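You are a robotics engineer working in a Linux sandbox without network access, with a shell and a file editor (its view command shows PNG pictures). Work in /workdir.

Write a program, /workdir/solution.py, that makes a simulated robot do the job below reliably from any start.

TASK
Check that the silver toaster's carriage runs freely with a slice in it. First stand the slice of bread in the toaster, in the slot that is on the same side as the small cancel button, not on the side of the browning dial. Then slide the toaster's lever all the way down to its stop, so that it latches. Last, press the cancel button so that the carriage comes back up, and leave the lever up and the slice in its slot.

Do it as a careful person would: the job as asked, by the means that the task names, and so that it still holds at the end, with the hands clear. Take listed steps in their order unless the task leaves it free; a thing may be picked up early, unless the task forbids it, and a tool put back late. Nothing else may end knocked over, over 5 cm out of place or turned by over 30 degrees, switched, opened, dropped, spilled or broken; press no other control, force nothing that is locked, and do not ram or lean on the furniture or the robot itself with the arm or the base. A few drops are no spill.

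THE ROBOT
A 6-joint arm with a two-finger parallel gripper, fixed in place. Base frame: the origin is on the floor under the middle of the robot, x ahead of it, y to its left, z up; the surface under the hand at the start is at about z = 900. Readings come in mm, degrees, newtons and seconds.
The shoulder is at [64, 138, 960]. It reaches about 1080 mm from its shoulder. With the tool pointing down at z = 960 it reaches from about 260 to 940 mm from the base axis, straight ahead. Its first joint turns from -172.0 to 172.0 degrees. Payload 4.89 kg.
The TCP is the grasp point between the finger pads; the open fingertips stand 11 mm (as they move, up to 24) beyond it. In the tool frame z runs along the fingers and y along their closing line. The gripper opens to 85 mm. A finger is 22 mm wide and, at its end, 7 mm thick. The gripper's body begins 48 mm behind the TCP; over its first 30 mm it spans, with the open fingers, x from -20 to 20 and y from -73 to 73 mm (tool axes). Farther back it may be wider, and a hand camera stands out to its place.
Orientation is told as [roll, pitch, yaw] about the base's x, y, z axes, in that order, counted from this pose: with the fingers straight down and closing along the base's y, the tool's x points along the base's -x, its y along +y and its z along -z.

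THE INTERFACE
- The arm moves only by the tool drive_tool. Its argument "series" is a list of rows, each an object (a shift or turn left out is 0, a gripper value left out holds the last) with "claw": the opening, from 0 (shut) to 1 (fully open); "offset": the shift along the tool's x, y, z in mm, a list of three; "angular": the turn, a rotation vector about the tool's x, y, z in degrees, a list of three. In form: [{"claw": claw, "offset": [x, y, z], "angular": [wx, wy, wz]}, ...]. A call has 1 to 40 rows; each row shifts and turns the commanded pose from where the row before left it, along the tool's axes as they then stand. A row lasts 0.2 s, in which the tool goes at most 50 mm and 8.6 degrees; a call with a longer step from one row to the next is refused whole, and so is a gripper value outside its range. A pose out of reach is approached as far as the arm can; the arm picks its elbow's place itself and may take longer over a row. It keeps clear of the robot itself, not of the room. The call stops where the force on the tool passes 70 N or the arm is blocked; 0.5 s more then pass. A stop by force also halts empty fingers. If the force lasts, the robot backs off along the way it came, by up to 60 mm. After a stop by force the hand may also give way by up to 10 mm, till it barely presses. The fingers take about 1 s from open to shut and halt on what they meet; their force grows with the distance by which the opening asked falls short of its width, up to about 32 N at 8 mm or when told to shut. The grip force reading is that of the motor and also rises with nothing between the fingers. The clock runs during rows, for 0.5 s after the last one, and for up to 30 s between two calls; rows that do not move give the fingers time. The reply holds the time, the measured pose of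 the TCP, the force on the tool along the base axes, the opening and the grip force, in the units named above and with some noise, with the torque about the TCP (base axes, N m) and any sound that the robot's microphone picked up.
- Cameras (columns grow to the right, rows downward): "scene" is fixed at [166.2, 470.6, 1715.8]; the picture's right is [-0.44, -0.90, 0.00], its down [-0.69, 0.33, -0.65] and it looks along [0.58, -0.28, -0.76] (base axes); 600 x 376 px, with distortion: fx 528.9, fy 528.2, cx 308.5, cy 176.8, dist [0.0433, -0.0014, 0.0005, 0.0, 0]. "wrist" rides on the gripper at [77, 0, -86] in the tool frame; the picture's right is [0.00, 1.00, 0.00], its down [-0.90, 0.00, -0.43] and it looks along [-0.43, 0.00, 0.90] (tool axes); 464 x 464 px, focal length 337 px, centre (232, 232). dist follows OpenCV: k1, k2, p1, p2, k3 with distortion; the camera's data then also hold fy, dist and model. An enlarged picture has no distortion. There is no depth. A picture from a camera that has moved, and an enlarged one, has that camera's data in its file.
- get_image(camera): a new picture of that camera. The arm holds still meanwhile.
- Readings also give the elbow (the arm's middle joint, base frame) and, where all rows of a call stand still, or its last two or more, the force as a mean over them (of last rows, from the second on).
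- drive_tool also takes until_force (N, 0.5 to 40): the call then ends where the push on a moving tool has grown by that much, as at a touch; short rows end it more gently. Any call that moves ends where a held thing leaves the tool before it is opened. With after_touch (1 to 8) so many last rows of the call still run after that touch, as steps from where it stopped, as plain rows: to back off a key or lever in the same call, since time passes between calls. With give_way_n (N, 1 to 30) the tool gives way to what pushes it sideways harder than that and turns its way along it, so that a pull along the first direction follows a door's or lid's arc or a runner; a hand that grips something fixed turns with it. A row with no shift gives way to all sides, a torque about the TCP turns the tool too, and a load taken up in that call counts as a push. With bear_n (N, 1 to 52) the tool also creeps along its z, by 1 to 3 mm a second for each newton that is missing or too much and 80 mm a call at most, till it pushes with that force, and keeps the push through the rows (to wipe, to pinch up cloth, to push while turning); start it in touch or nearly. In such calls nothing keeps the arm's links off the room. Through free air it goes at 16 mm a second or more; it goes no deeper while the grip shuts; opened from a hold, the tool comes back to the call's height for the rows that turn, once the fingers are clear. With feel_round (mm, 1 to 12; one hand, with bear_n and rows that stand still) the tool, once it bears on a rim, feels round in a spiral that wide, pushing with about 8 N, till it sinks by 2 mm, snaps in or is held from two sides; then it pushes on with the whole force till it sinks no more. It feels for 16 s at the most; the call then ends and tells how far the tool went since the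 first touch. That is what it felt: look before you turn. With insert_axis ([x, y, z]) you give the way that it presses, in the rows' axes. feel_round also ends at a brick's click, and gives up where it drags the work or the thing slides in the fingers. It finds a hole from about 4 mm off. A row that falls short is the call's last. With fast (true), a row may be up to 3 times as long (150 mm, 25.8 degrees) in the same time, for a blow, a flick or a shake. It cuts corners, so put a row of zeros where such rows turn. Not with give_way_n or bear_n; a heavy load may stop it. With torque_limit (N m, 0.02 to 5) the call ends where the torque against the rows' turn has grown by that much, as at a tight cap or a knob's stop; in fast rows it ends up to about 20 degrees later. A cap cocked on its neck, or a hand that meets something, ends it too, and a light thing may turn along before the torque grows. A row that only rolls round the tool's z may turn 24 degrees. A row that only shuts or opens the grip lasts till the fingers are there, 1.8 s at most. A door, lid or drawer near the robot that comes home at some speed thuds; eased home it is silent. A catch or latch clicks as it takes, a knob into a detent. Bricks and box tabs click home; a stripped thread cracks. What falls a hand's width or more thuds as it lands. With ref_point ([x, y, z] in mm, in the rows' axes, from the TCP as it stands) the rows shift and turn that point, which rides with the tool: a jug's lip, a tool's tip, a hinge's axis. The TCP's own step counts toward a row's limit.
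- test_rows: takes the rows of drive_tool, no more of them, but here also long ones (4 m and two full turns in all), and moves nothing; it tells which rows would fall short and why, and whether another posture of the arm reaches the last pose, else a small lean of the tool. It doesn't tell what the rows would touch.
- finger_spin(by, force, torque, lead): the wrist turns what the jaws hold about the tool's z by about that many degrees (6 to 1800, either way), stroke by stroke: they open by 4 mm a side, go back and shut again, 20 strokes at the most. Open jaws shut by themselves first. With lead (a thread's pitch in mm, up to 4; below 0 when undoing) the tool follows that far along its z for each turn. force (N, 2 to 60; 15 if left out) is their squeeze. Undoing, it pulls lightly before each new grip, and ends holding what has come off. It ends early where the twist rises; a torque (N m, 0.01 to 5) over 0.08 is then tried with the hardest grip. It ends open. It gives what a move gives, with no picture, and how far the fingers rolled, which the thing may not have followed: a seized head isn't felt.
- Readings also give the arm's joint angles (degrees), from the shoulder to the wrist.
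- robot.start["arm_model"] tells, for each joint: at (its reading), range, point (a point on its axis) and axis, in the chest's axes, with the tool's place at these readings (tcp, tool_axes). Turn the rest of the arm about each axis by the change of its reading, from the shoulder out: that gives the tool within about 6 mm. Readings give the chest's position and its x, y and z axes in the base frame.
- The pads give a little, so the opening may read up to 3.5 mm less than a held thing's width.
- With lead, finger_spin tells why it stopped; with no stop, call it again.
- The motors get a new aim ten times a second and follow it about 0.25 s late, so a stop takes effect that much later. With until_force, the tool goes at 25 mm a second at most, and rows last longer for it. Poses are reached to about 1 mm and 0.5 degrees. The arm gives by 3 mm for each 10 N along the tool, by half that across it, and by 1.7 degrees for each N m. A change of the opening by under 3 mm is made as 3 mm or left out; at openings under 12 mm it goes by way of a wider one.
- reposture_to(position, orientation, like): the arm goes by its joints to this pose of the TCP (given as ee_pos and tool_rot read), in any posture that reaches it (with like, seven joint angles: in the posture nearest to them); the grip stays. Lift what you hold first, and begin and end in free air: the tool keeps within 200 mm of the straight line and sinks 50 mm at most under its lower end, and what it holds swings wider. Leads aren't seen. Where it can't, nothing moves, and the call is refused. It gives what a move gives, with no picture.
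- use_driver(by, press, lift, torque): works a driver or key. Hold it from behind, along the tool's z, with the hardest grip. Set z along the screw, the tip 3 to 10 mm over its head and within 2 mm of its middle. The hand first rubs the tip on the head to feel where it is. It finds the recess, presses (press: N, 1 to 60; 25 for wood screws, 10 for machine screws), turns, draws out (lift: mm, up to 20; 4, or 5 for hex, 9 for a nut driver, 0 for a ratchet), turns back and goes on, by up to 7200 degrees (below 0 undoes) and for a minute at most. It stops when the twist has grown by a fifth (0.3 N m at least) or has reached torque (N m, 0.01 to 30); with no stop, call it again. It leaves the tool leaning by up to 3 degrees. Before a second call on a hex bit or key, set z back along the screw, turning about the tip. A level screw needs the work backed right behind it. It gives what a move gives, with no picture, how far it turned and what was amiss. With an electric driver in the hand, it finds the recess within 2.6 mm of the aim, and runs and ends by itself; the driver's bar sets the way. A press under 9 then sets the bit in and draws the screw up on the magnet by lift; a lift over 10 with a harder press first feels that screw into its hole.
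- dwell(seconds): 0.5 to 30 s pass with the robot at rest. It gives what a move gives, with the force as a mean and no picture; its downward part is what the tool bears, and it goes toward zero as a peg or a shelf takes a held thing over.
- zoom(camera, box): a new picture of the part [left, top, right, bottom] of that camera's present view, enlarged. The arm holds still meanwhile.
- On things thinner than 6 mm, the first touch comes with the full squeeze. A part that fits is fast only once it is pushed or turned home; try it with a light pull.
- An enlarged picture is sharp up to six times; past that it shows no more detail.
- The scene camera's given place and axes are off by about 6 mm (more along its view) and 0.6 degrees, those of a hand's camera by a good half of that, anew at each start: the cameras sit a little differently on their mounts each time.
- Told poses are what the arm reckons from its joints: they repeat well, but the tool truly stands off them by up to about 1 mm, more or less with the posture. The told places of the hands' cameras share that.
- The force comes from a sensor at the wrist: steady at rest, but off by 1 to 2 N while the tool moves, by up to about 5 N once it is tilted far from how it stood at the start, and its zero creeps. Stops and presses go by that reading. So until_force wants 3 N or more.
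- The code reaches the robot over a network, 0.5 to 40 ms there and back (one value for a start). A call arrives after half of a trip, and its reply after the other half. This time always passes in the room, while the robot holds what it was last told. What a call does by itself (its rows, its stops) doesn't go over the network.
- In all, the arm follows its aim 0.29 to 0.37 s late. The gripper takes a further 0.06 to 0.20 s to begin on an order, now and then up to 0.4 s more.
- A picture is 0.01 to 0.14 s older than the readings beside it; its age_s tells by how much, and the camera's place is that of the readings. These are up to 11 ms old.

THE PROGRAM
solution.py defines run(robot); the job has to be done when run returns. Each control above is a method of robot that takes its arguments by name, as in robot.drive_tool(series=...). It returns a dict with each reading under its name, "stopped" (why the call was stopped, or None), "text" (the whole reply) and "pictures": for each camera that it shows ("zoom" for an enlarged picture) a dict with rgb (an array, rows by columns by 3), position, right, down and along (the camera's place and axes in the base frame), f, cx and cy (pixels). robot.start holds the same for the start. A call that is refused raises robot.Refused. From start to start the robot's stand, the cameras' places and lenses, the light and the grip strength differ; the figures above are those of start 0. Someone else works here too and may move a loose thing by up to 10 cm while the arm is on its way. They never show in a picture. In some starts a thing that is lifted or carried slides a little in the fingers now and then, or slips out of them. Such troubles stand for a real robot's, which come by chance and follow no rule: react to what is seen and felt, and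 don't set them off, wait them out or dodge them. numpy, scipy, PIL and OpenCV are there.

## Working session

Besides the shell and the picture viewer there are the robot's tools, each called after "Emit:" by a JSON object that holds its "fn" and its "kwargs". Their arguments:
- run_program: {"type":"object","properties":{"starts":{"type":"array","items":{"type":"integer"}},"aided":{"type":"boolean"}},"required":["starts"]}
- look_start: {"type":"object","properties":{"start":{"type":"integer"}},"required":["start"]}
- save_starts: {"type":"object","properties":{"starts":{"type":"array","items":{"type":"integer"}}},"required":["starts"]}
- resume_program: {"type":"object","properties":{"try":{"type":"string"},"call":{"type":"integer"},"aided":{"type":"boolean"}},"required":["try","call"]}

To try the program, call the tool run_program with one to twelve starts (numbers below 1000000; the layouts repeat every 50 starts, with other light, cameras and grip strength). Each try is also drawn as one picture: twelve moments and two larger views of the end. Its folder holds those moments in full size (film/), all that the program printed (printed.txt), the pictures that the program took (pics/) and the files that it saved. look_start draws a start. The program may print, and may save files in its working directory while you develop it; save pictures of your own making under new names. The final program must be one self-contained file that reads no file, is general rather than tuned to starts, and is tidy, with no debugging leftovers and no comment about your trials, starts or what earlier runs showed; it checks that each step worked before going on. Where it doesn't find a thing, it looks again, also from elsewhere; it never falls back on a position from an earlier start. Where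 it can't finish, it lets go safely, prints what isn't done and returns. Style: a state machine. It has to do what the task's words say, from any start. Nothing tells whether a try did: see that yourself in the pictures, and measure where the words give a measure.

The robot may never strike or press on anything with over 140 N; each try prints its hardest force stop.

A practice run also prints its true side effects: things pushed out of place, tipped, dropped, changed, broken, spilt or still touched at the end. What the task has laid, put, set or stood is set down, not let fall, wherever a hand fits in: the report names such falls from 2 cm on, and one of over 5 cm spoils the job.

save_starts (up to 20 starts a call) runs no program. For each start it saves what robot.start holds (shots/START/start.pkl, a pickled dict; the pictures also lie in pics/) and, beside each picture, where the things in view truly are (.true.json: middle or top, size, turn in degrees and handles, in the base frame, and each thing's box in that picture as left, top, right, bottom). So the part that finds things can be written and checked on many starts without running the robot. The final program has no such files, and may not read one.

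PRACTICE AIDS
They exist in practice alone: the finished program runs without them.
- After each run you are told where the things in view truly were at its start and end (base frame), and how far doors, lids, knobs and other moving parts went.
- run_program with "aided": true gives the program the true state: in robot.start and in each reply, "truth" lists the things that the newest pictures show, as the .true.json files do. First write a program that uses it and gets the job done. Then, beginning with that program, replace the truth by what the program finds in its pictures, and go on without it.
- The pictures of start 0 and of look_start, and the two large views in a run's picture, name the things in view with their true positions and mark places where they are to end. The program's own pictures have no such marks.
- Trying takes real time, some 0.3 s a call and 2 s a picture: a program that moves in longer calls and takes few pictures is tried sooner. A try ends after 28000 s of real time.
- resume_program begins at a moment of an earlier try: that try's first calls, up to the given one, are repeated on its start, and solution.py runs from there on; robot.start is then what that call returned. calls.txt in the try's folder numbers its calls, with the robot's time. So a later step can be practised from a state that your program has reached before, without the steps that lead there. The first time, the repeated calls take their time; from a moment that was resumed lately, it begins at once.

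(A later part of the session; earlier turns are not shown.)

View /workdir/runs/037_start320/film.png

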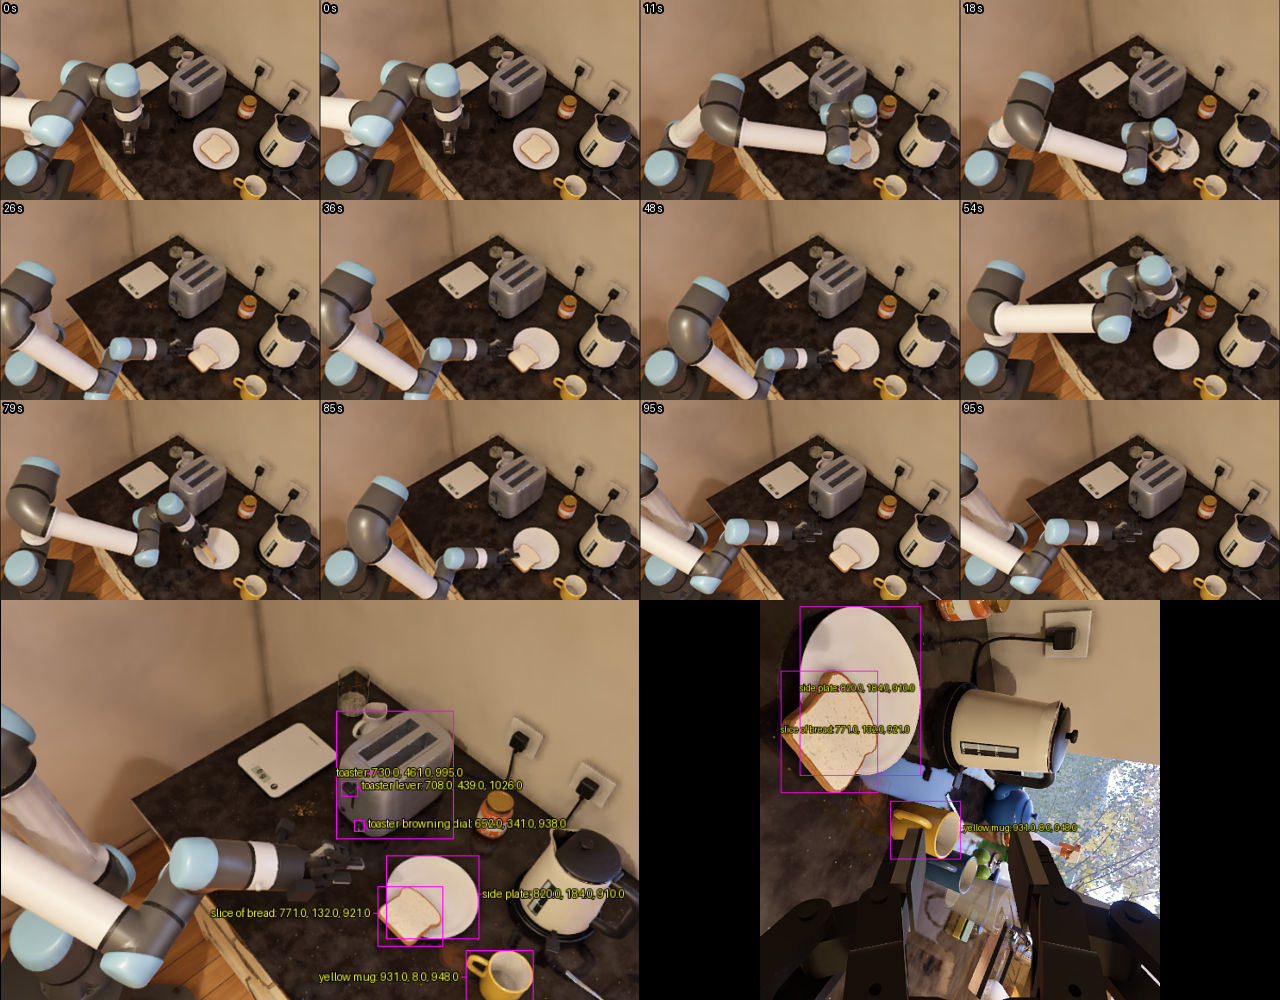

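```bash
cd /workdir; sed -n '/^SLIDE_SLICE/,$p' runs/037_start320/log.txt | cut -c1-170 | grep -v "sweep\|mount\|fit_shape"
```

```text
SLIDE_SLICE
    lane ([748.3 112.8 225. ], -157.44, -42.94)
  #15 t 10.9 [867.1 231.3 999.1] F [-0.7 -0.7  0.3] w 45.2 0.1 [3, 41, 0, 61, 117, 77, -40]  
  #16 p07 wrist
    fit_slice ([819.  183.2 225.5  -1.    0.5], 0.39)
  #17 t 14.0 [867.1 230.6 936.7] F [-0.8 -0.6  0.8] w 45.2 0.0 [3, 43, 0, 67, 125, 76, -40]  
  #18 t 17.9 [808.  172.5 936. ] F [-0.2  0.2  0.1] w 45.2 0.1 [-2, 34, 0, 82, 131, 76, -45]  
  #19 t 19.5 [ 811.7  175.9 1026. ] F [-0.4 -0.4 -0.8] w 45.2 0.0 [-1, 30, 0, 74, 119, 76, -44]  
INSPECT_SLICE
  #21 t 20.8 [ 761.8  124.7 1084.1] F [ 0.1 -0.1 -0.2] w 85.3 0.1 [-2, 27, 0, 66, 96, 87, -47]  
  #22 p08 wrist
    fit_slice ([766.  131.  225.2  -4.   19.5], 0.73)
    fit_slice ([766.8 131.8 225.    6.   13.1], 0.56)
    lane ([747.8 112.7 225.2], -84.30, 30.20)
PINCH_SLICE
    lane ([747.8 112.7 225.2], -84.30, 30.20)
  #23 t 26.4 [ 679.6  104.5 1031.2] F [-0.3 -0.5  1.5] w 38.4 0.2 [-14, 13, 0, 128, 196, 61, 71]  
  #24 p09 wrist
    fit_slice ([764.2 128.8 224.   -4.   19.5], 0.32)
INSPECT_SLICE
  #26 t 30.2 [ 762.2  125.3 1083.3] F [-0.2 -0.3 -0.4] w 84.7 0.0 [-2, 27, 0, 65, 96, 87, -47]  
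  #27 p10 wrist
    fit_slice ([766.  130.8 225.5  -3.5  19.5], 0.74)
    fit_slice ([767.  131.8 225.    6.   13. ], 0.55)
    lane ([748.3 112.8 225.5], -83.72, 30.78)
PINCH_SLICE
    lane ([748.3 112.8 225.5], -83.72, 30.78)
  #28 t 35.8 [ 680.   103.3 1031.6] F [-0.8 -0.4  1.8] w 38.1 0.1 [-14, 13, 0, 128, 196, 61, 71]  
  #29 p11 wrist
    fit_slice ([766.5 133.2 226.2  -3.5  19.5], 0.32)
  #30 t 40.0 [681.5 102.8 940.6] F [-1.3 -0.6  1.9] w 38.1 0.0 [-14, 27, 0, 130, 211, 60, 70]  
  #31 t 43.0 [722.9 118.1 953.1] F [-1.  -0.3  1.2] w 38.1 0.0 [-11, 28, 0, 122, 207, 63, 73]  
  #32 t 44.4 [716.1 115.5 943.3] F [-0.6 -0.8  1.7] w 13.9 0.1 [-12, 29, 0, 124, 209, 62, 72]  
  #33 t 45.6 [716.1 115.4 943.2] F [-0.6 -0.8  1.8] w 7.1 3.3 [-12, 29, 0, 124, 209, 62, 72]  
  #34 t 46.5 [716.1 115.4 943.2] F [-0.9 -0.2  1.9] w 6.8 2.9 [-12, 29, 0, 124, 209, 62, 72]  
  #35 t 47.3 [716.1 115.4 943.3] F [-0.8 -0.4  1.7] w 6.8 2.5 [-12, 29, 0, 124, 209, 62, 72]  
  #36 t 48.3 [716.1 115.4 943.2] F [-0.4 -0.4  1.9] w 6.8 2.4 [-12, 29, 0, 124, 209, 62, 72]  
LIFT_SLICE
    lane ([748.3 112.8 225.5], -83.72, 30.78)
  #37 t 51.3 [ 783.8  185.2 1059.2] F [ 0.1 -1.1 -0.2] w 6.8 2.1 [10, 29, 0, 73, 117, 110, 52]  
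  #38 t 54.1 [ 769.9  169.8 1250.5] F [-0.8 -0.6 -0.6] w 6.8 1.8 [-3, 20, 0, 58, 97, 73, -40]  
  #39 p12 wrist
    hanging_corner (94.00, 4.65)
  #40 t 56.7 [ 682.6  453.9 1249.4] F [-0.9 -0.6 -0.1] w 6.8 2.0 [24, 25, 0, 52, 102, 84, -14]  
  #41 t 79.3 [ 749.5  148.3 1015.4] F [-0.4 -0.6  1. ] w 6.8 2.1 [2, 20, 0, 98, 147, 94, 59]  
  #42 t 83.4 [715.6 113.9 944.6] F [-0.8 -0.4  2. ] w 6.8 2.1 [-12, 29, 0, 124, 208, 63, 72]  
  #43 t 84.6 [715.6 113.9 944.7] F [-0.8 -0.3  2. ] w 37.7 0.1 [-12, 29, 0, 124, 208, 62, 72]  
  #44 t 85.6 [715.6 113.9 944.6] F [-1.1 -0.4  2.1] w 37.7 0.1 [-12, 29, 0, 124, 208, 62, 72]  
  #45 t 88.5 [ 680.2  102.4 1065.7] F [-0.8  0.   1.3] w 37.7 0.2 [-14, 9, 0, 126, 190, 60, 71]  
  #46 t 91.5 [ 631.6   84.5 1095.4] F [-0.7 -0.2  2. ] w 37.7 0.1 [-19, -2, 0, 131, 183, 57, 68]  
  #47 t 95.3 [ 631.6   84.8 1175.1] F [-0.7 -0.2  0.9] w 37.7 0.0 [-19, -9, 0, 124, 168, 57, 68]  
```

```bash
cd /workdir; cp dev/sol.py dev/sol_v3.py; cp dev/sol.py solution.py; awk 'length>120{print FILENAME": "FNR}' solution.py; python3 -m pyflakes solution.py 2>&1 | head; grep -n "open(\|pickle\|truth" solution.py
```

```text
python3.13: No module named pyflakes
```

Emit:
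{"fn": "run_program", "kwargs": {"starts": [1400,1401,1402,1403,1404,1405,1406,1407,1408,1409,1410,1411]}}

```text
start 1400: the program ran to its end; ended at 89 s after 61 calls; force stops 0; side effects: none; picture: runs/038_start1400/film.png
truly, at the start (base frame, mm): slice of bread middle [820.0, 183.0, 913.0]; toaster lever middle [708.0, 439.0, 1026.0], slid to -0.0 (shut 0.0, open 76.0); toaster cancel button middle [612.0, 386.0, 938.0], slid to -0.0 (shut 0.0, open 2.0); kitchen scale tare button middle [434.0, 455.0, 919.0], slid to -0.0 (shut 0.0, open 2.0); kitchen scale middle [456.0, 555.0, 909.0], turned -45.0 degrees
truly, at the end (base frame, mm): slice of bread middle [701.0, 479.0, 1074.0]; toaster lever middle [708.0, 439.0, 1026.0], slid to -0.0 (shut 0.0, open 76.0); toaster cancel button middle [612.0, 386.0, 938.0], slid to -0.0 (shut 0.0, open 2.0); toaster browning dial middle [652.0, 341.0, 938.0], turned to 100.0 degrees (shut 0.0, open 250.0); toaster middle [730.0, 461.0, 995.0], turned -45.0 degrees; kitchen scale tare button middle [434.0, 455.0, 919.0], slid to -0.0 (shut 0.0, open 2.0); kitchen scale middle [456.0, 555.0, 909.0], turned -45.0 degrees; side plate middle [820.0, 184.0, 910.0], turned -45.0 degrees
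truly, parts that move: toaster lever slides from 0 (shut) to 76 (open) mm: -0 at the start, -0 to 75.7 on the way, -0 at the end; toaster cancel button slides from 0 (shut) to 2 (open) mm: -0 at the start, -0 to 1.7 on the way, -0 at the end; kitchen scale tare button slides from 0 (shut) to 2 (open) mm: -0 at the start, -0 to -0 on the way, -0 at the end; toaster browning dial turns from 0 (shut) to 250 (open) degrees: 100 at the start, 100 to 100 on the way, 100 at the end; kettle lid turns from 0 (shut) to 82 (open) degrees: -0 at the start, -0 to -0 on the way, -0 at the end; kettle switch turns from 0 (shut) to 14 (open) degrees: 0 at the start, 0 to 0 on the way, 0 at the end; top wide drawer slides from 0 (shut) to 360 (open) mm: 0 at the start, 0 to 0 on the way, 0 at the end
Done: the slice stands in the cancel-side slot; the lever latched and came back up on cancel.

start 1401: the program ran to its end; ended at 89 s after 61 calls; force stops 0; side effects: none; picture: runs/038_start1401/film.png
truly, at the start (base frame, mm): slice of bread middle [890.0, 112.0, 913.0]; toaster lever middle [778.0, 369.0, 1026.0], slid to -0.0 (shut 0.0, open 76.0); toaster cancel button middle [682.0, 315.0, 938.0], slid to -0.0 (shut 0.0, open 2.0)
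truly, at the end (base frame, mm): slice of bread middle [769.0, 405.0, 1073.0]; toaster lever middle [778.0, 369.0, 1026.0], slid to -0.0 (shut 0.0, open 76.0); toaster cancel button middle [682.0, 315.0, 938.0], slid to -0.0 (shut 0.0, open 2.0); toaster browning dial middle [722.0, 270.0, 938.0], turned to 100.0 degrees (shut 0.0, open 250.0); toaster middle [800.0, 390.0, 995.0], turned -45.0 degrees; kitchen scale tare button middle [505.0, 385.0, 919.0], slid to -0.0 (shut 0.0, open 2.0); kitchen scale middle [527.0, 484.0, 909.0], turned -45.0 degrees; side plate middle [891.0, 113.0, 910.0], turned -45.0 degrees
truly, parts that move: toaster lever slides from 0 (shut) to 76 (open) mm: -0 at the start, -0 to 75.7 on the way, -0 at the end; toaster cancel button slides from 0 (shut) to 2 (open) mm: -0 at the start, -0 to 1.7 on the way, -0 at the end; toaster browning dial turns from 0 (shut) to 250 (open) degrees: 100 at the start, 100 to 100 on the way, 100 at the end; kitchen scale tare button slides from 0 (shut) to 2 (open) mm: -0 at the start, -0 to -0 on the way, -0 at the end; kettle lid turns from 0 (shut) to 82 (open) degrees: -0 at the start, -0 to -0 on the way, -0 at the end; kettle switch turns from 0 (shut) to 14 (open) degrees: 0 at the start, 0 to 0 on the way, 0 at the end
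Done: the slice stands in the cancel-side slot; the lever latched and came back up on cancel.

start 1402: the program ran to its end; ended at 90 s after 61 calls; force stops 0; side effects: none; picture: runs/038_start1402/film.png
truly, at the start (base frame, mm): slice of bread middle [820.0, 112.0, 913.0]; toaster lever middle [708.0, 369.0, 1026.0], slid to -0.0 (shut 0.0, open 76.0)
truly, at the end (base frame, mm): slice of bread middle [700.0, 406.0, 1073.0]; toaster lever middle [708.0, 369.0, 1026.0], slid to -0.0 (shut 0.0, open 76.0); toaster cancel button middle [612.0, 315.0, 938.0], slid to -0.0 (shut 0.0, open 2.0); toaster browning dial middle [652.0, 270.0, 938.0], turned to 100.0 degrees (shut 0.0, open 250.0); toaster middle [730.0, 390.0, 995.0], turned -45.0 degrees; kitchen scale tare button middle [434.0, 385.0, 919.0], slid to -0.0 (shut 0.0, open 2.0); kitchen scale middle [456.0, 484.0, 909.0], turned -45.0 degrees; side plate middle [820.0, 113.0, 910.0], turned -45.0 degrees
truly, parts that move: toaster lever slides from 0 (shut) to 76 (open) mm: -0 at the start, -0 to 75.7 on the way, -0 at the end; toaster browning dial turns from 0 (shut) to 250 (open) degrees: 100 at the start, 100 to 100 on the way, 100 at the end; kitchen scale tare button slides from 0 (shut) to 2 (open) mm: -0 at the start, -0 to -0 on the way, -0 at the end; toaster cancel button slides from 0 (shut) to 2 (open) mm: -0 at the start, -0 to 1.7 on the way, -0 at the end; kettle lid turns from 0 (shut) to 82 (open) degrees: -0 at the start, -0 to -0 on the way, -0 at the end; kettle switch turns from 0 (shut) to 14 (open) degrees: 0 at the start, 0 to 0 on the way, 0 at the end
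Done: the slice stands in the cancel-side slot; the lever latched and came back up on cancel.

start 1403: the program ran to its end; ended at 91 s after 61 calls; force stops 0; side effects: none; picture: runs/038_start1403/film.png
truly, at the start (base frame, mm): slice of bread middle [890.0, 183.0, 913.0]; toaster lever middle [778.0, 439.0, 1026.0], slid to -0.0 (shut 0.0, open 76.0); toaster cancel button middle [682.0, 386.0, 938.0], slid to -0.0 (shut 0.0, open 2.0)
truly, at the end (base frame, mm): slice of bread middle [769.0, 476.0, 1073.0]; toaster lever middle [778.0, 439.0, 1026.0], slid to -0.0 (shut 0.0, open 76.0); toaster cancel button middle [682.0, 386.0, 938.0], slid to -0.0 (shut 0.0, open 2.0); toaster browning dial middle [722.0, 341.0, 938.0], turned to 100.0 degrees (shut 0.0, open 250.0); toaster middle [800.0, 461.0, 995.0], turned -45.0 degrees; kitchen scale tare button middle [505.0, 455.0, 919.0], slid to -0.0 (shut 0.0, open 2.0); kitchen scale middle [527.0, 555.0, 909.0], turned -45.0 degrees; side plate middle [891.0, 184.0, 910.0], turned -45.0 degrees
truly, parts that move: toaster lever slides from 0 (shut) to 76 (open) mm: -0 at the start, -0 to 75.7 on the way, -0 at the end; toaster cancel button slides from 0 (shut) to 2 (open) mm: -0 at the start, -0 to 1.6 on the way, -0 at the end; toaster browning dial turns from 0 (shut) to 250 (open) degrees: 100 at the start, 100 to 100 on the way, 100 at the end; kitchen scale tare button slides from 0 (shut) to 2 (open) mm: -0 at the start, -0 to -0 on the way, -0 at the end; kettle lid turns from 0 (shut) to 82 (open) degrees: -0 at the start, -0 to -0 on the way, -0 at the end; kettle switch turns from 0 (shut) to 14 (open) degrees: 0 at the start, 0 to 0 on the way, 0 at the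 end
Done: the slice stands in the cancel-side slot; the lever latched and came back up on cancel.

start 1404: the program ran to its end; ended at 89 s after 61 calls; force stops 0; side effects: none; picture: runs/038_start1404/film.png
truly, at the start (base frame, mm): slice of bread middle [855.0, 148.0, 913.0]; toaster lever middle [743.0, 404.0, 1026.0], slid to -0.0 (shut 0.0, open 76.0); toaster cancel button middle [647.0, 350.0, 938.0], slid to -0.0 (shut 0.0, open 2.0)
truly, at the end (base frame, mm): slice of bread middle [735.0, 441.0, 1073.0]; toaster lever middle [743.0, 404.0, 1026.0], slid to -0.0 (shut 0.0, open 76.0); toaster cancel button middle [647.0, 350.0, 938.0], slid to -0.0 (shut 0.0, open 2.0); toaster browning dial middle [687.0, 305.0, 938.0], turned to 100.0 degrees (shut 0.0, open 250.0); toaster middle [765.0, 426.0, 995.0], turned -45.0 degrees; kitchen scale tare button middle [469.0, 420.0, 919.0], slid to -0.0 (shut 0.0, open 2.0); side plate middle [856.0, 149.0, 910.0], turned -45.0 degrees; kitchen scale middle [491.0, 520.0, 909.0], turned -45.0 degrees
truly, parts that move: toaster lever slides from 0 (shut) to 76 (open) mm: -0 at the start, -0 to 75.7 on the way, -0 at the end; toaster cancel button slides from 0 (shut) to 2 (open) mm: -0 at the start, -0 to 1.7 on the way, -0 at the end; toaster browning dial turns from 0 (shut) to 250 (open) degrees: 100 at the start, 100 to 100 on the way, 100 at the end; kitchen scale tare button slides from 0 (shut) to 2 (open) mm: -0 at the start, -0 to -0 on the way, -0 at the end; kettle lid turns from 0 (shut) to 82 (open) degrees: -0 at the start, -0 to -0 on the way, -0 at the end; kettle switch turns from 0 (shut) to 14 (open) degrees: 0 at the start, 0 to 0 on the way, 0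 at the end
Done: the slice stands in the cancel-side slot; the lever latched and came back up on cancel.

start 1405: the program ran to its end; ended at 85 s after 61 calls; force stops 0; side effects: none; picture: runs/038_start1405/film.png
truly, at the start (base frame, mm): slice of bread middle [820.0, 183.0, 913.0]; toaster lever middle [708.0, 439.0, 1026.0], slid to -0.0 (shut 0.0, open 76.0); toaster cancel button middle [612.0, 386.0, 938.0], slid to -0.0 (shut 0.0, open 2.0); toaster browning dial middle [652.0, 341.0, 938.0], turned to 100.0 degrees (shut 0.0, open 250.0); kitchen scale tare button middle [434.0, 455.0, 919.0], slid to -0.0 (shut 0.0, open 2.0)
truly, at the end (base frame, mm): slice of bread middle [700.0, 478.0, 1074.0]; toaster lever middle [708.0, 439.0, 1026.0], slid to -0.0 (shut 0.0, open 76.0); toaster cancel button middle [612.0, 386.0, 938.0], slid to -0.0 (shut 0.0, open 2.0); toaster browning dial middle [652.0, 341.0, 938.0], turned to 100.0 degrees (shut 0.0, open 250.0); toaster middle [730.0, 461.0, 995.0], turned -45.0 degrees; kitchen scale tare button middle [434.0, 455.0, 919.0], slid to -0.0 (shut 0.0, open 2.0); side plate middle [820.0, 184.0, 910.0], turned -45.0 degrees; kitchen scale middle [456.0, 555.0, 909.0], turned -45.0 degrees
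truly, parts that move: toaster lever slides from 0 (shut) to 76 (open) mm: -0 at the start, -0 to 75.7 on the way, -0 at the end; toaster cancel button slides from 0 (shut) to 2 (open) mm: -0 at the start, -0 to 1.6 on the way, -0 at the end; toaster browning dial turns from 0 (shut) to 250 (open) degrees: 100 at the start, 100 to 100 on the way, 100 at the end; kitchen scale tare button slides from 0 (shut) to 2 (open) mm: -0 at the start, -0 to -0 on the way, -0 at the end; kettle switch turns from 0 (shut) to 14 (open) degrees: 0 at the start, 0 to 0 on the way, 0 at the end; kettle lid turns from 0 (shut) to 82 (open) degrees: -0 at the start, -0 to -0 on the way, -0 at the end
Done: the slice stands in the cancel-side slot; the lever latched and came back up on cancel.

start 1406: the program ran to its end; ended at 88 s after 61 calls; force stops 0; side effects: none; picture: runs/038_start1406/film.png
truly, at the start (base frame, mm): slice of bread middle [891.0, 112.0, 913.0]; toaster lever middle [778.0, 368.0, 1026.0], slid to -0.0 (shut 0.0, open 76.0); toaster cancel button middle [683.0, 315.0, 938.0], slid to -0.0 (shut 0.0, open 2.0)
truly, at the end (base frame, mm): slice of bread middle [767.0, 402.0, 1073.0]; toaster lever middle [779.0, 368.0, 1026.0], slid to -0.0 (shut 0.0, open 76.0); toaster cancel button middle [683.0, 315.0, 938.0], slid to -0.0 (shut 0.0, open 2.0); toaster browning dial middle [722.0, 270.0, 938.0], turned to 100.0 degrees (shut 0.0, open 250.0); toaster middle [800.0, 390.0, 995.0], turned -45.0 degrees; kitchen scale tare button middle [505.0, 385.0, 919.0], slid to -0.0 (shut 0.0, open 2.0); kitchen scale middle [527.0, 484.0, 909.0], turned -45.0 degrees; side plate middle [891.0, 113.0, 910.0], turned -45.0 degrees
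truly, parts that move: toaster lever slides from 0 (shut) to 76 (open) mm: -0 at the start, -0 to 75.8 on the way, -0 at the end; toaster cancel button slides from 0 (shut) to 2 (open) mm: -0 at the start, -0 to 1.7 on the way, -0 at the end; toaster browning dial turns from 0 (shut) to 250 (open) degrees: 100 at the start, 100 to 100 on the way, 100 at the end; kitchen scale tare button slides from 0 (shut) to 2 (open) mm: -0 at the start, -0 to -0 on the way, -0 at the end; kettle lid turns from 0 (shut) to 82 (open) degrees: -0 at the start, -0 to -0 on the way, -0 at the end; kettle switch turns from 0 (shut) to 14 (open) degrees: 0 at the start, 0 to 0 on the way, 0 at the end
Done: the slice stands in the cancel-side slot; the lever latched and came back up on cancel.

start 1407: the program ran to its end; ended at 90 s after 61 calls; force stops 0; side effects: none; picture: runs/038_start1407/film.png
truly, at the start (base frame, mm): slice of bread middle [820.0, 112.0, 913.0]; toaster lever middle [708.0, 369.0, 1026.0], slid to -0.0 (shut 0.0, open 76.0); toaster cancel button middle [612.0, 315.0, 938.0], slid to -0.0 (shut 0.0, open 2.0); kitchen scale tare button middle [434.0, 385.0, 919.0], slid to -0.0 (shut 0.0, open 2.0); kitchen scale middle [456.0, 484.0, 909.0], turned -45.0 degrees
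truly, at the end (base frame, mm): slice of bread middle [700.0, 408.0, 1074.0]; toaster lever middle [708.0, 369.0, 1026.0], slid to -0.0 (shut 0.0, open 76.0); toaster cancel button middle [612.0, 315.0, 938.0], slid to -0.0 (shut 0.0, open 2.0); toaster browning dial middle [652.0, 270.0, 938.0], turned to 100.0 degrees (shut 0.0, open 250.0); toaster middle [730.0, 390.0, 995.0], turned -45.0 degrees; kitchen scale tare button middle [434.0, 385.0, 919.0], slid to -0.0 (shut 0.0, open 2.0); kitchen scale middle [456.0, 484.0, 909.0], turned -45.0 degrees; side plate middle [820.0, 113.0, 910.0], turned -45.0 degrees
truly, parts that move: toaster lever slides from 0 (shut) to 76 (open) mm: -0 at the start, -0 to 75.7 on the way, -0 at the end; toaster cancel button slides from 0 (shut) to 2 (open) mm: -0 at the start, -0 to 1.7 on the way, -0 at the end; kitchen scale tare button slides from 0 (shut) to 2 (open) mm: -0 at the start, -0 to -0 on the way, -0 at the end; toaster browning dial turns from 0 (shut) to 250 (open) degrees: 100 at the start, 100 to 100 on the way, 100 at the end; kettle lid turns from 0 (shut) to 82 (open) degrees: -0 at the start, -0 to -0 on the way, -0 at the end; kettle switch turns from 0 (shut) to 14 (open) degrees: 0 at the start, 0 to 0 on the way, 0 at the end
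Done: the slice stands in the cancel-side slot; the lever latched and came back up on cancel.

start 1408: the program ran to its end; ended at 87 s after 61 calls; force stops 0; side effects: none; picture: runs/038_start1408/film.png
truly, at the start (base frame, mm): slice of bread middle [890.0, 183.0, 913.0]; toaster lever middle [778.0, 439.0, 1026.0], slid to -0.0 (shut 0.0, open 76.0); toaster cancel button middle [682.0, 386.0, 938.0], slid to -0.0 (shut 0.0, open 2.0)
truly, at the end (base frame, mm): slice of bread middle [771.0, 478.0, 1074.0]; toaster lever middle [778.0, 439.0, 1026.0], slid to -0.0 (shut 0.0, open 76.0); toaster cancel button middle [682.0, 386.0, 938.0], slid to -0.0 (shut 0.0, open 2.0); toaster browning dial middle [722.0, 341.0, 938.0], turned to 100.0 degrees (shut 0.0, open 250.0); toaster middle [800.0, 461.0, 995.0], turned -45.0 degrees; kitchen scale tare button middle [505.0, 455.0, 919.0], slid to -0.0 (shut 0.0, open 2.0); kitchen scale middle [527.0, 555.0, 909.0], turned -45.0 degrees; side plate middle [891.0, 184.0, 910.0], turned -45.0 degrees
truly, parts that move: toaster lever slides from 0 (shut) to 76 (open) mm: -0 at the start, -0 to 75.7 on the way, -0 at the end; toaster cancel button slides from 0 (shut) to 2 (open) mm: -0 at the start, -0 to 1.5 on the way, -0 at the end; toaster browning dial turns from 0 (shut) to 250 (open) degrees: 100 at the start, 100 to 100 on the way, 100 at the end; kitchen scale tare button slides from 0 (shut) to 2 (open) mm: -0 at the start, -0 to -0 on the way, -0 at the end; kettle lid turns from 0 (shut) to 82 (open) degrees: -0 at the start, -0 to -0 on the way, -0 at the end; kettle switch turns from 0 (shut) to 14 (open) degrees: 0 at the start, 0 to 0 on the way, 0 at the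 end
Done: the slice stands in the cancel-side slot; the lever latched and came back up on cancel.

start 1409: the program ran to its end; ended at 89 s after 61 calls; force stops 0; side effects: none; picture: runs/038_start1409/film.png
truly, at the start (base frame, mm): slice of bread middle [855.0, 148.0, 913.0]; toaster lever middle [743.0, 404.0, 1026.0], slid to -0.0 (shut 0.0, open 76.0)
truly, at the end (base frame, mm): slice of bread middle [734.0, 441.0, 1074.0]; toaster lever middle [743.0, 404.0, 1026.0], slid to -0.0 (shut 0.0, open 76.0); toaster cancel button middle [647.0, 350.0, 938.0], slid to -0.0 (shut 0.0, open 2.0); toaster browning dial middle [687.0, 305.0, 938.0], turned to 100.0 degrees (shut 0.0, open 250.0); toaster middle [765.0, 426.0, 995.0], turned -45.0 degrees; kitchen scale tare button middle [469.0, 420.0, 919.0], slid to -0.0 (shut 0.0, open 2.0); kitchen scale middle [491.0, 520.0, 909.0], turned -45.0 degrees; side plate middle [856.0, 149.0, 910.0], turned -45.0 degrees
truly, parts that move: toaster lever slides from 0 (shut) to 76 (open) mm: -0 at the start, -0 to 75.8 on the way, -0 at the end; toaster browning dial turns from 0 (shut) to 250 (open) degrees: 100 at the start, 100 to 100 on the way, 100 at the end; toaster cancel button slides from 0 (shut) to 2 (open) mm: -0 at the start, -0 to 1.7 on the way, -0 at the end; kitchen scale tare button slides from 0 (shut) to 2 (open) mm: -0 at the start, -0 to -0 on the way, -0 at the end; kettle lid turns from 0 (shut) to 82 (open) degrees: -0 at the start, -0 to -0 on the way, -0 at the end; kettle switch turns from 0 (shut) to 14 (open) degrees: 0 at the start, 0 to 0 on the way, 0 at the end
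Done: the slice stands in the cancel-side slot; the lever latched and came back up on cancel.

start 1410: the program ran to its end; ended at 90 s after 64 calls; force stops 0; side effects: none; picture: runs/038_start1410/film.png
truly, at the start (base frame, mm): slice of bread middle [820.0, 183.0, 913.0]; toaster lever middle [708.0, 439.0, 1026.0], slid to -0.0 (shut 0.0, open 76.0); toaster cancel button middle [612.0, 386.0, 938.0], slid to -0.0 (shut 0.0, open 2.0)
truly, at the end (base frame, mm): slice of bread middle [700.0, 479.0, 1074.0]; toaster lever middle [708.0, 439.0, 1026.0], slid to -0.0 (shut 0.0, open 76.0); toaster cancel button middle [612.0, 386.0, 938.0], slid to -0.0 (shut 0.0, open 2.0); toaster browning dial middle [652.0, 341.0, 938.0], turned to 100.0 degrees (shut 0.0, open 250.0); toaster middle [730.0, 461.0, 995.0], turned -45.0 degrees; kitchen scale tare button middle [434.0, 455.0, 919.0], slid to -0.0 (shut 0.0, open 2.0); kitchen scale middle [456.0, 555.0, 909.0], turned -45.0 degrees; side plate middle [820.0, 184.0, 910.0], turned -45.0 degrees
truly, parts that move: toaster lever slides from 0 (shut) to 76 (open) mm: -0 at the start, -0 to 75.7 on the way, -0 at the end; toaster cancel button slides from 0 (shut) to 2 (open) mm: -0 at the start, -0 to 1.7 on the way, -0 at the end; toaster browning dial turns from 0 (shut) to 250 (open) degrees: 100 at the start, 100 to 100 on the way, 100 at the end; kitchen scale tare button slides from 0 (shut) to 2 (open) mm: -0 at the start, -0 to -0 on the way, -0 at the end; kettle lid turns from 0 (shut) to 82 (open) degrees: -0 at the start, -0 to -0 on the way, -0 at the end; kettle switch turns from 0 (shut) to 14 (open) degrees: 0 at the start, 0 to 0 on the way, 0 at the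 end
Done: the slice stands in the cancel-side slot; the lever latched and came back up on cancel.

start 1411: the program ran to its end; ended at 87 s after 61 calls; force stops 0; side effects: none; picture: runs/038_start1411/film.png
truly, at the start (base frame, mm): slice of bread middle [890.0, 112.0, 913.0]; toaster lever middle [778.0, 369.0, 1026.0], slid to -0.0 (shut 0.0, open 76.0); toaster cancel button middle [682.0, 315.0, 938.0], slid to -0.0 (shut 0.0, open 2.0); kitchen scale tare button middle [505.0, 385.0, 919.0], slid to -0.0 (shut 0.0, open 2.0); kitchen scale middle [527.0, 484.0, 909.0], turned -45.0 degrees
truly, at the end (base frame, mm): slice of bread middle [767.0, 405.0, 1074.0]; toaster lever middle [778.0, 369.0, 1026.0], slid to -0.0 (shut 0.0, open 76.0); toaster cancel button middle [682.0, 315.0, 938.0], slid to -0.0 (shut 0.0, open 2.0); toaster browning dial middle [722.0, 270.0, 938.0], turned to 100.0 degrees (shut 0.0, open 250.0); toaster middle [800.0, 390.0, 995.0], turned -45.0 degrees; kitchen scale tare button middle [505.0, 385.0, 919.0], slid to -0.0 (shut 0.0, open 2.0); kitchen scale middle [527.0, 484.0, 909.0], turned -45.0 degrees; side plate middle [891.0, 113.0, 910.0], turned -45.0 degrees
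truly, parts that move: toaster lever slides from 0 (shut) to 76 (open) mm: -0 at the start, -0 to 75.7 on the way, -0 at the end; toaster cancel button slides from 0 (shut) to 2 (open) mm: -0 at the start, -0 to 1.6 on the way, -0 at the end; kitchen scale tare button slides from 0 (shut) to 2 (open) mm: -0 at the start, -0 to -0 on the way, -0 at the end; toaster browning dial turns from 0 (shut) to 250 (open) degrees: 100 at the start, 100 to 100 on the way, 100 at the end; kettle lid turns from 0 (shut) to 82 (open) degrees: -0 at the start, -0 to -0 on the way, -0 at the end; kettle switch turns from 0 (shut) to 14 (open) degrees: 0 at the start, 0 to 0 on the way, 0 at the end
Done: the slice stands in the cancel-side slot; the lever latched and came back up on cancel.
```

```bash
cd /workdir; ls runs/038_start1400/pics | head -40 | tr '\n' ' '; cat > dev/ends.py <<'E'
import cv2,numpy as np,glob,sys
ims=[]
for d in sorted(glob.glob('/workdir/runs/%s_*'%sys.argv[1])):
    p=sorted(glob.glob(d+'/pics/*wrist*.png'))[-1]; im=cv2.imread(p)[140:410,130:340].copy(); cv2.putText(im,d.split('start')[-1],(5,20),0,.6,(0,255,0),2); ims.append(im)
while len(ims)%6: ims.append(np.zeros_like(ims[0]))
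cv2.imwrite('/workdir/dev/v.png',np.vstack([np.hstack(ims[i:i+6]) for i in range(0,len(ims),6)]))
E
python3 dev/ends.py 038
```

```text
000_scene.json 000_scene.png 000_wrist.json 000_wrist.png 001_scene.json 001_scene.png 004_wrist.json 004_wrist.png 007_wrist.json 007_wrist.png 008_scene.json 008_scene.png 011_wrist.json 011_wrist.png 014_wrist.json 014_wrist.png 017_wrist.json 017_wrist.png 024_wrist.json 024_wrist.png 027_wrist.json 027_wrist.png 040_wrist.json 040_wrist.png 043_wrist.json 043_wrist.png 046_wrist.json 046_wrist.png 050_wrist.json 050_wrist.png 055_wrist.json 055_wrist.png 057_wrist.json 057_wrist.png 063_wrist.json 063_wrist.png 072_wrist.json 072_wrist.png 
```

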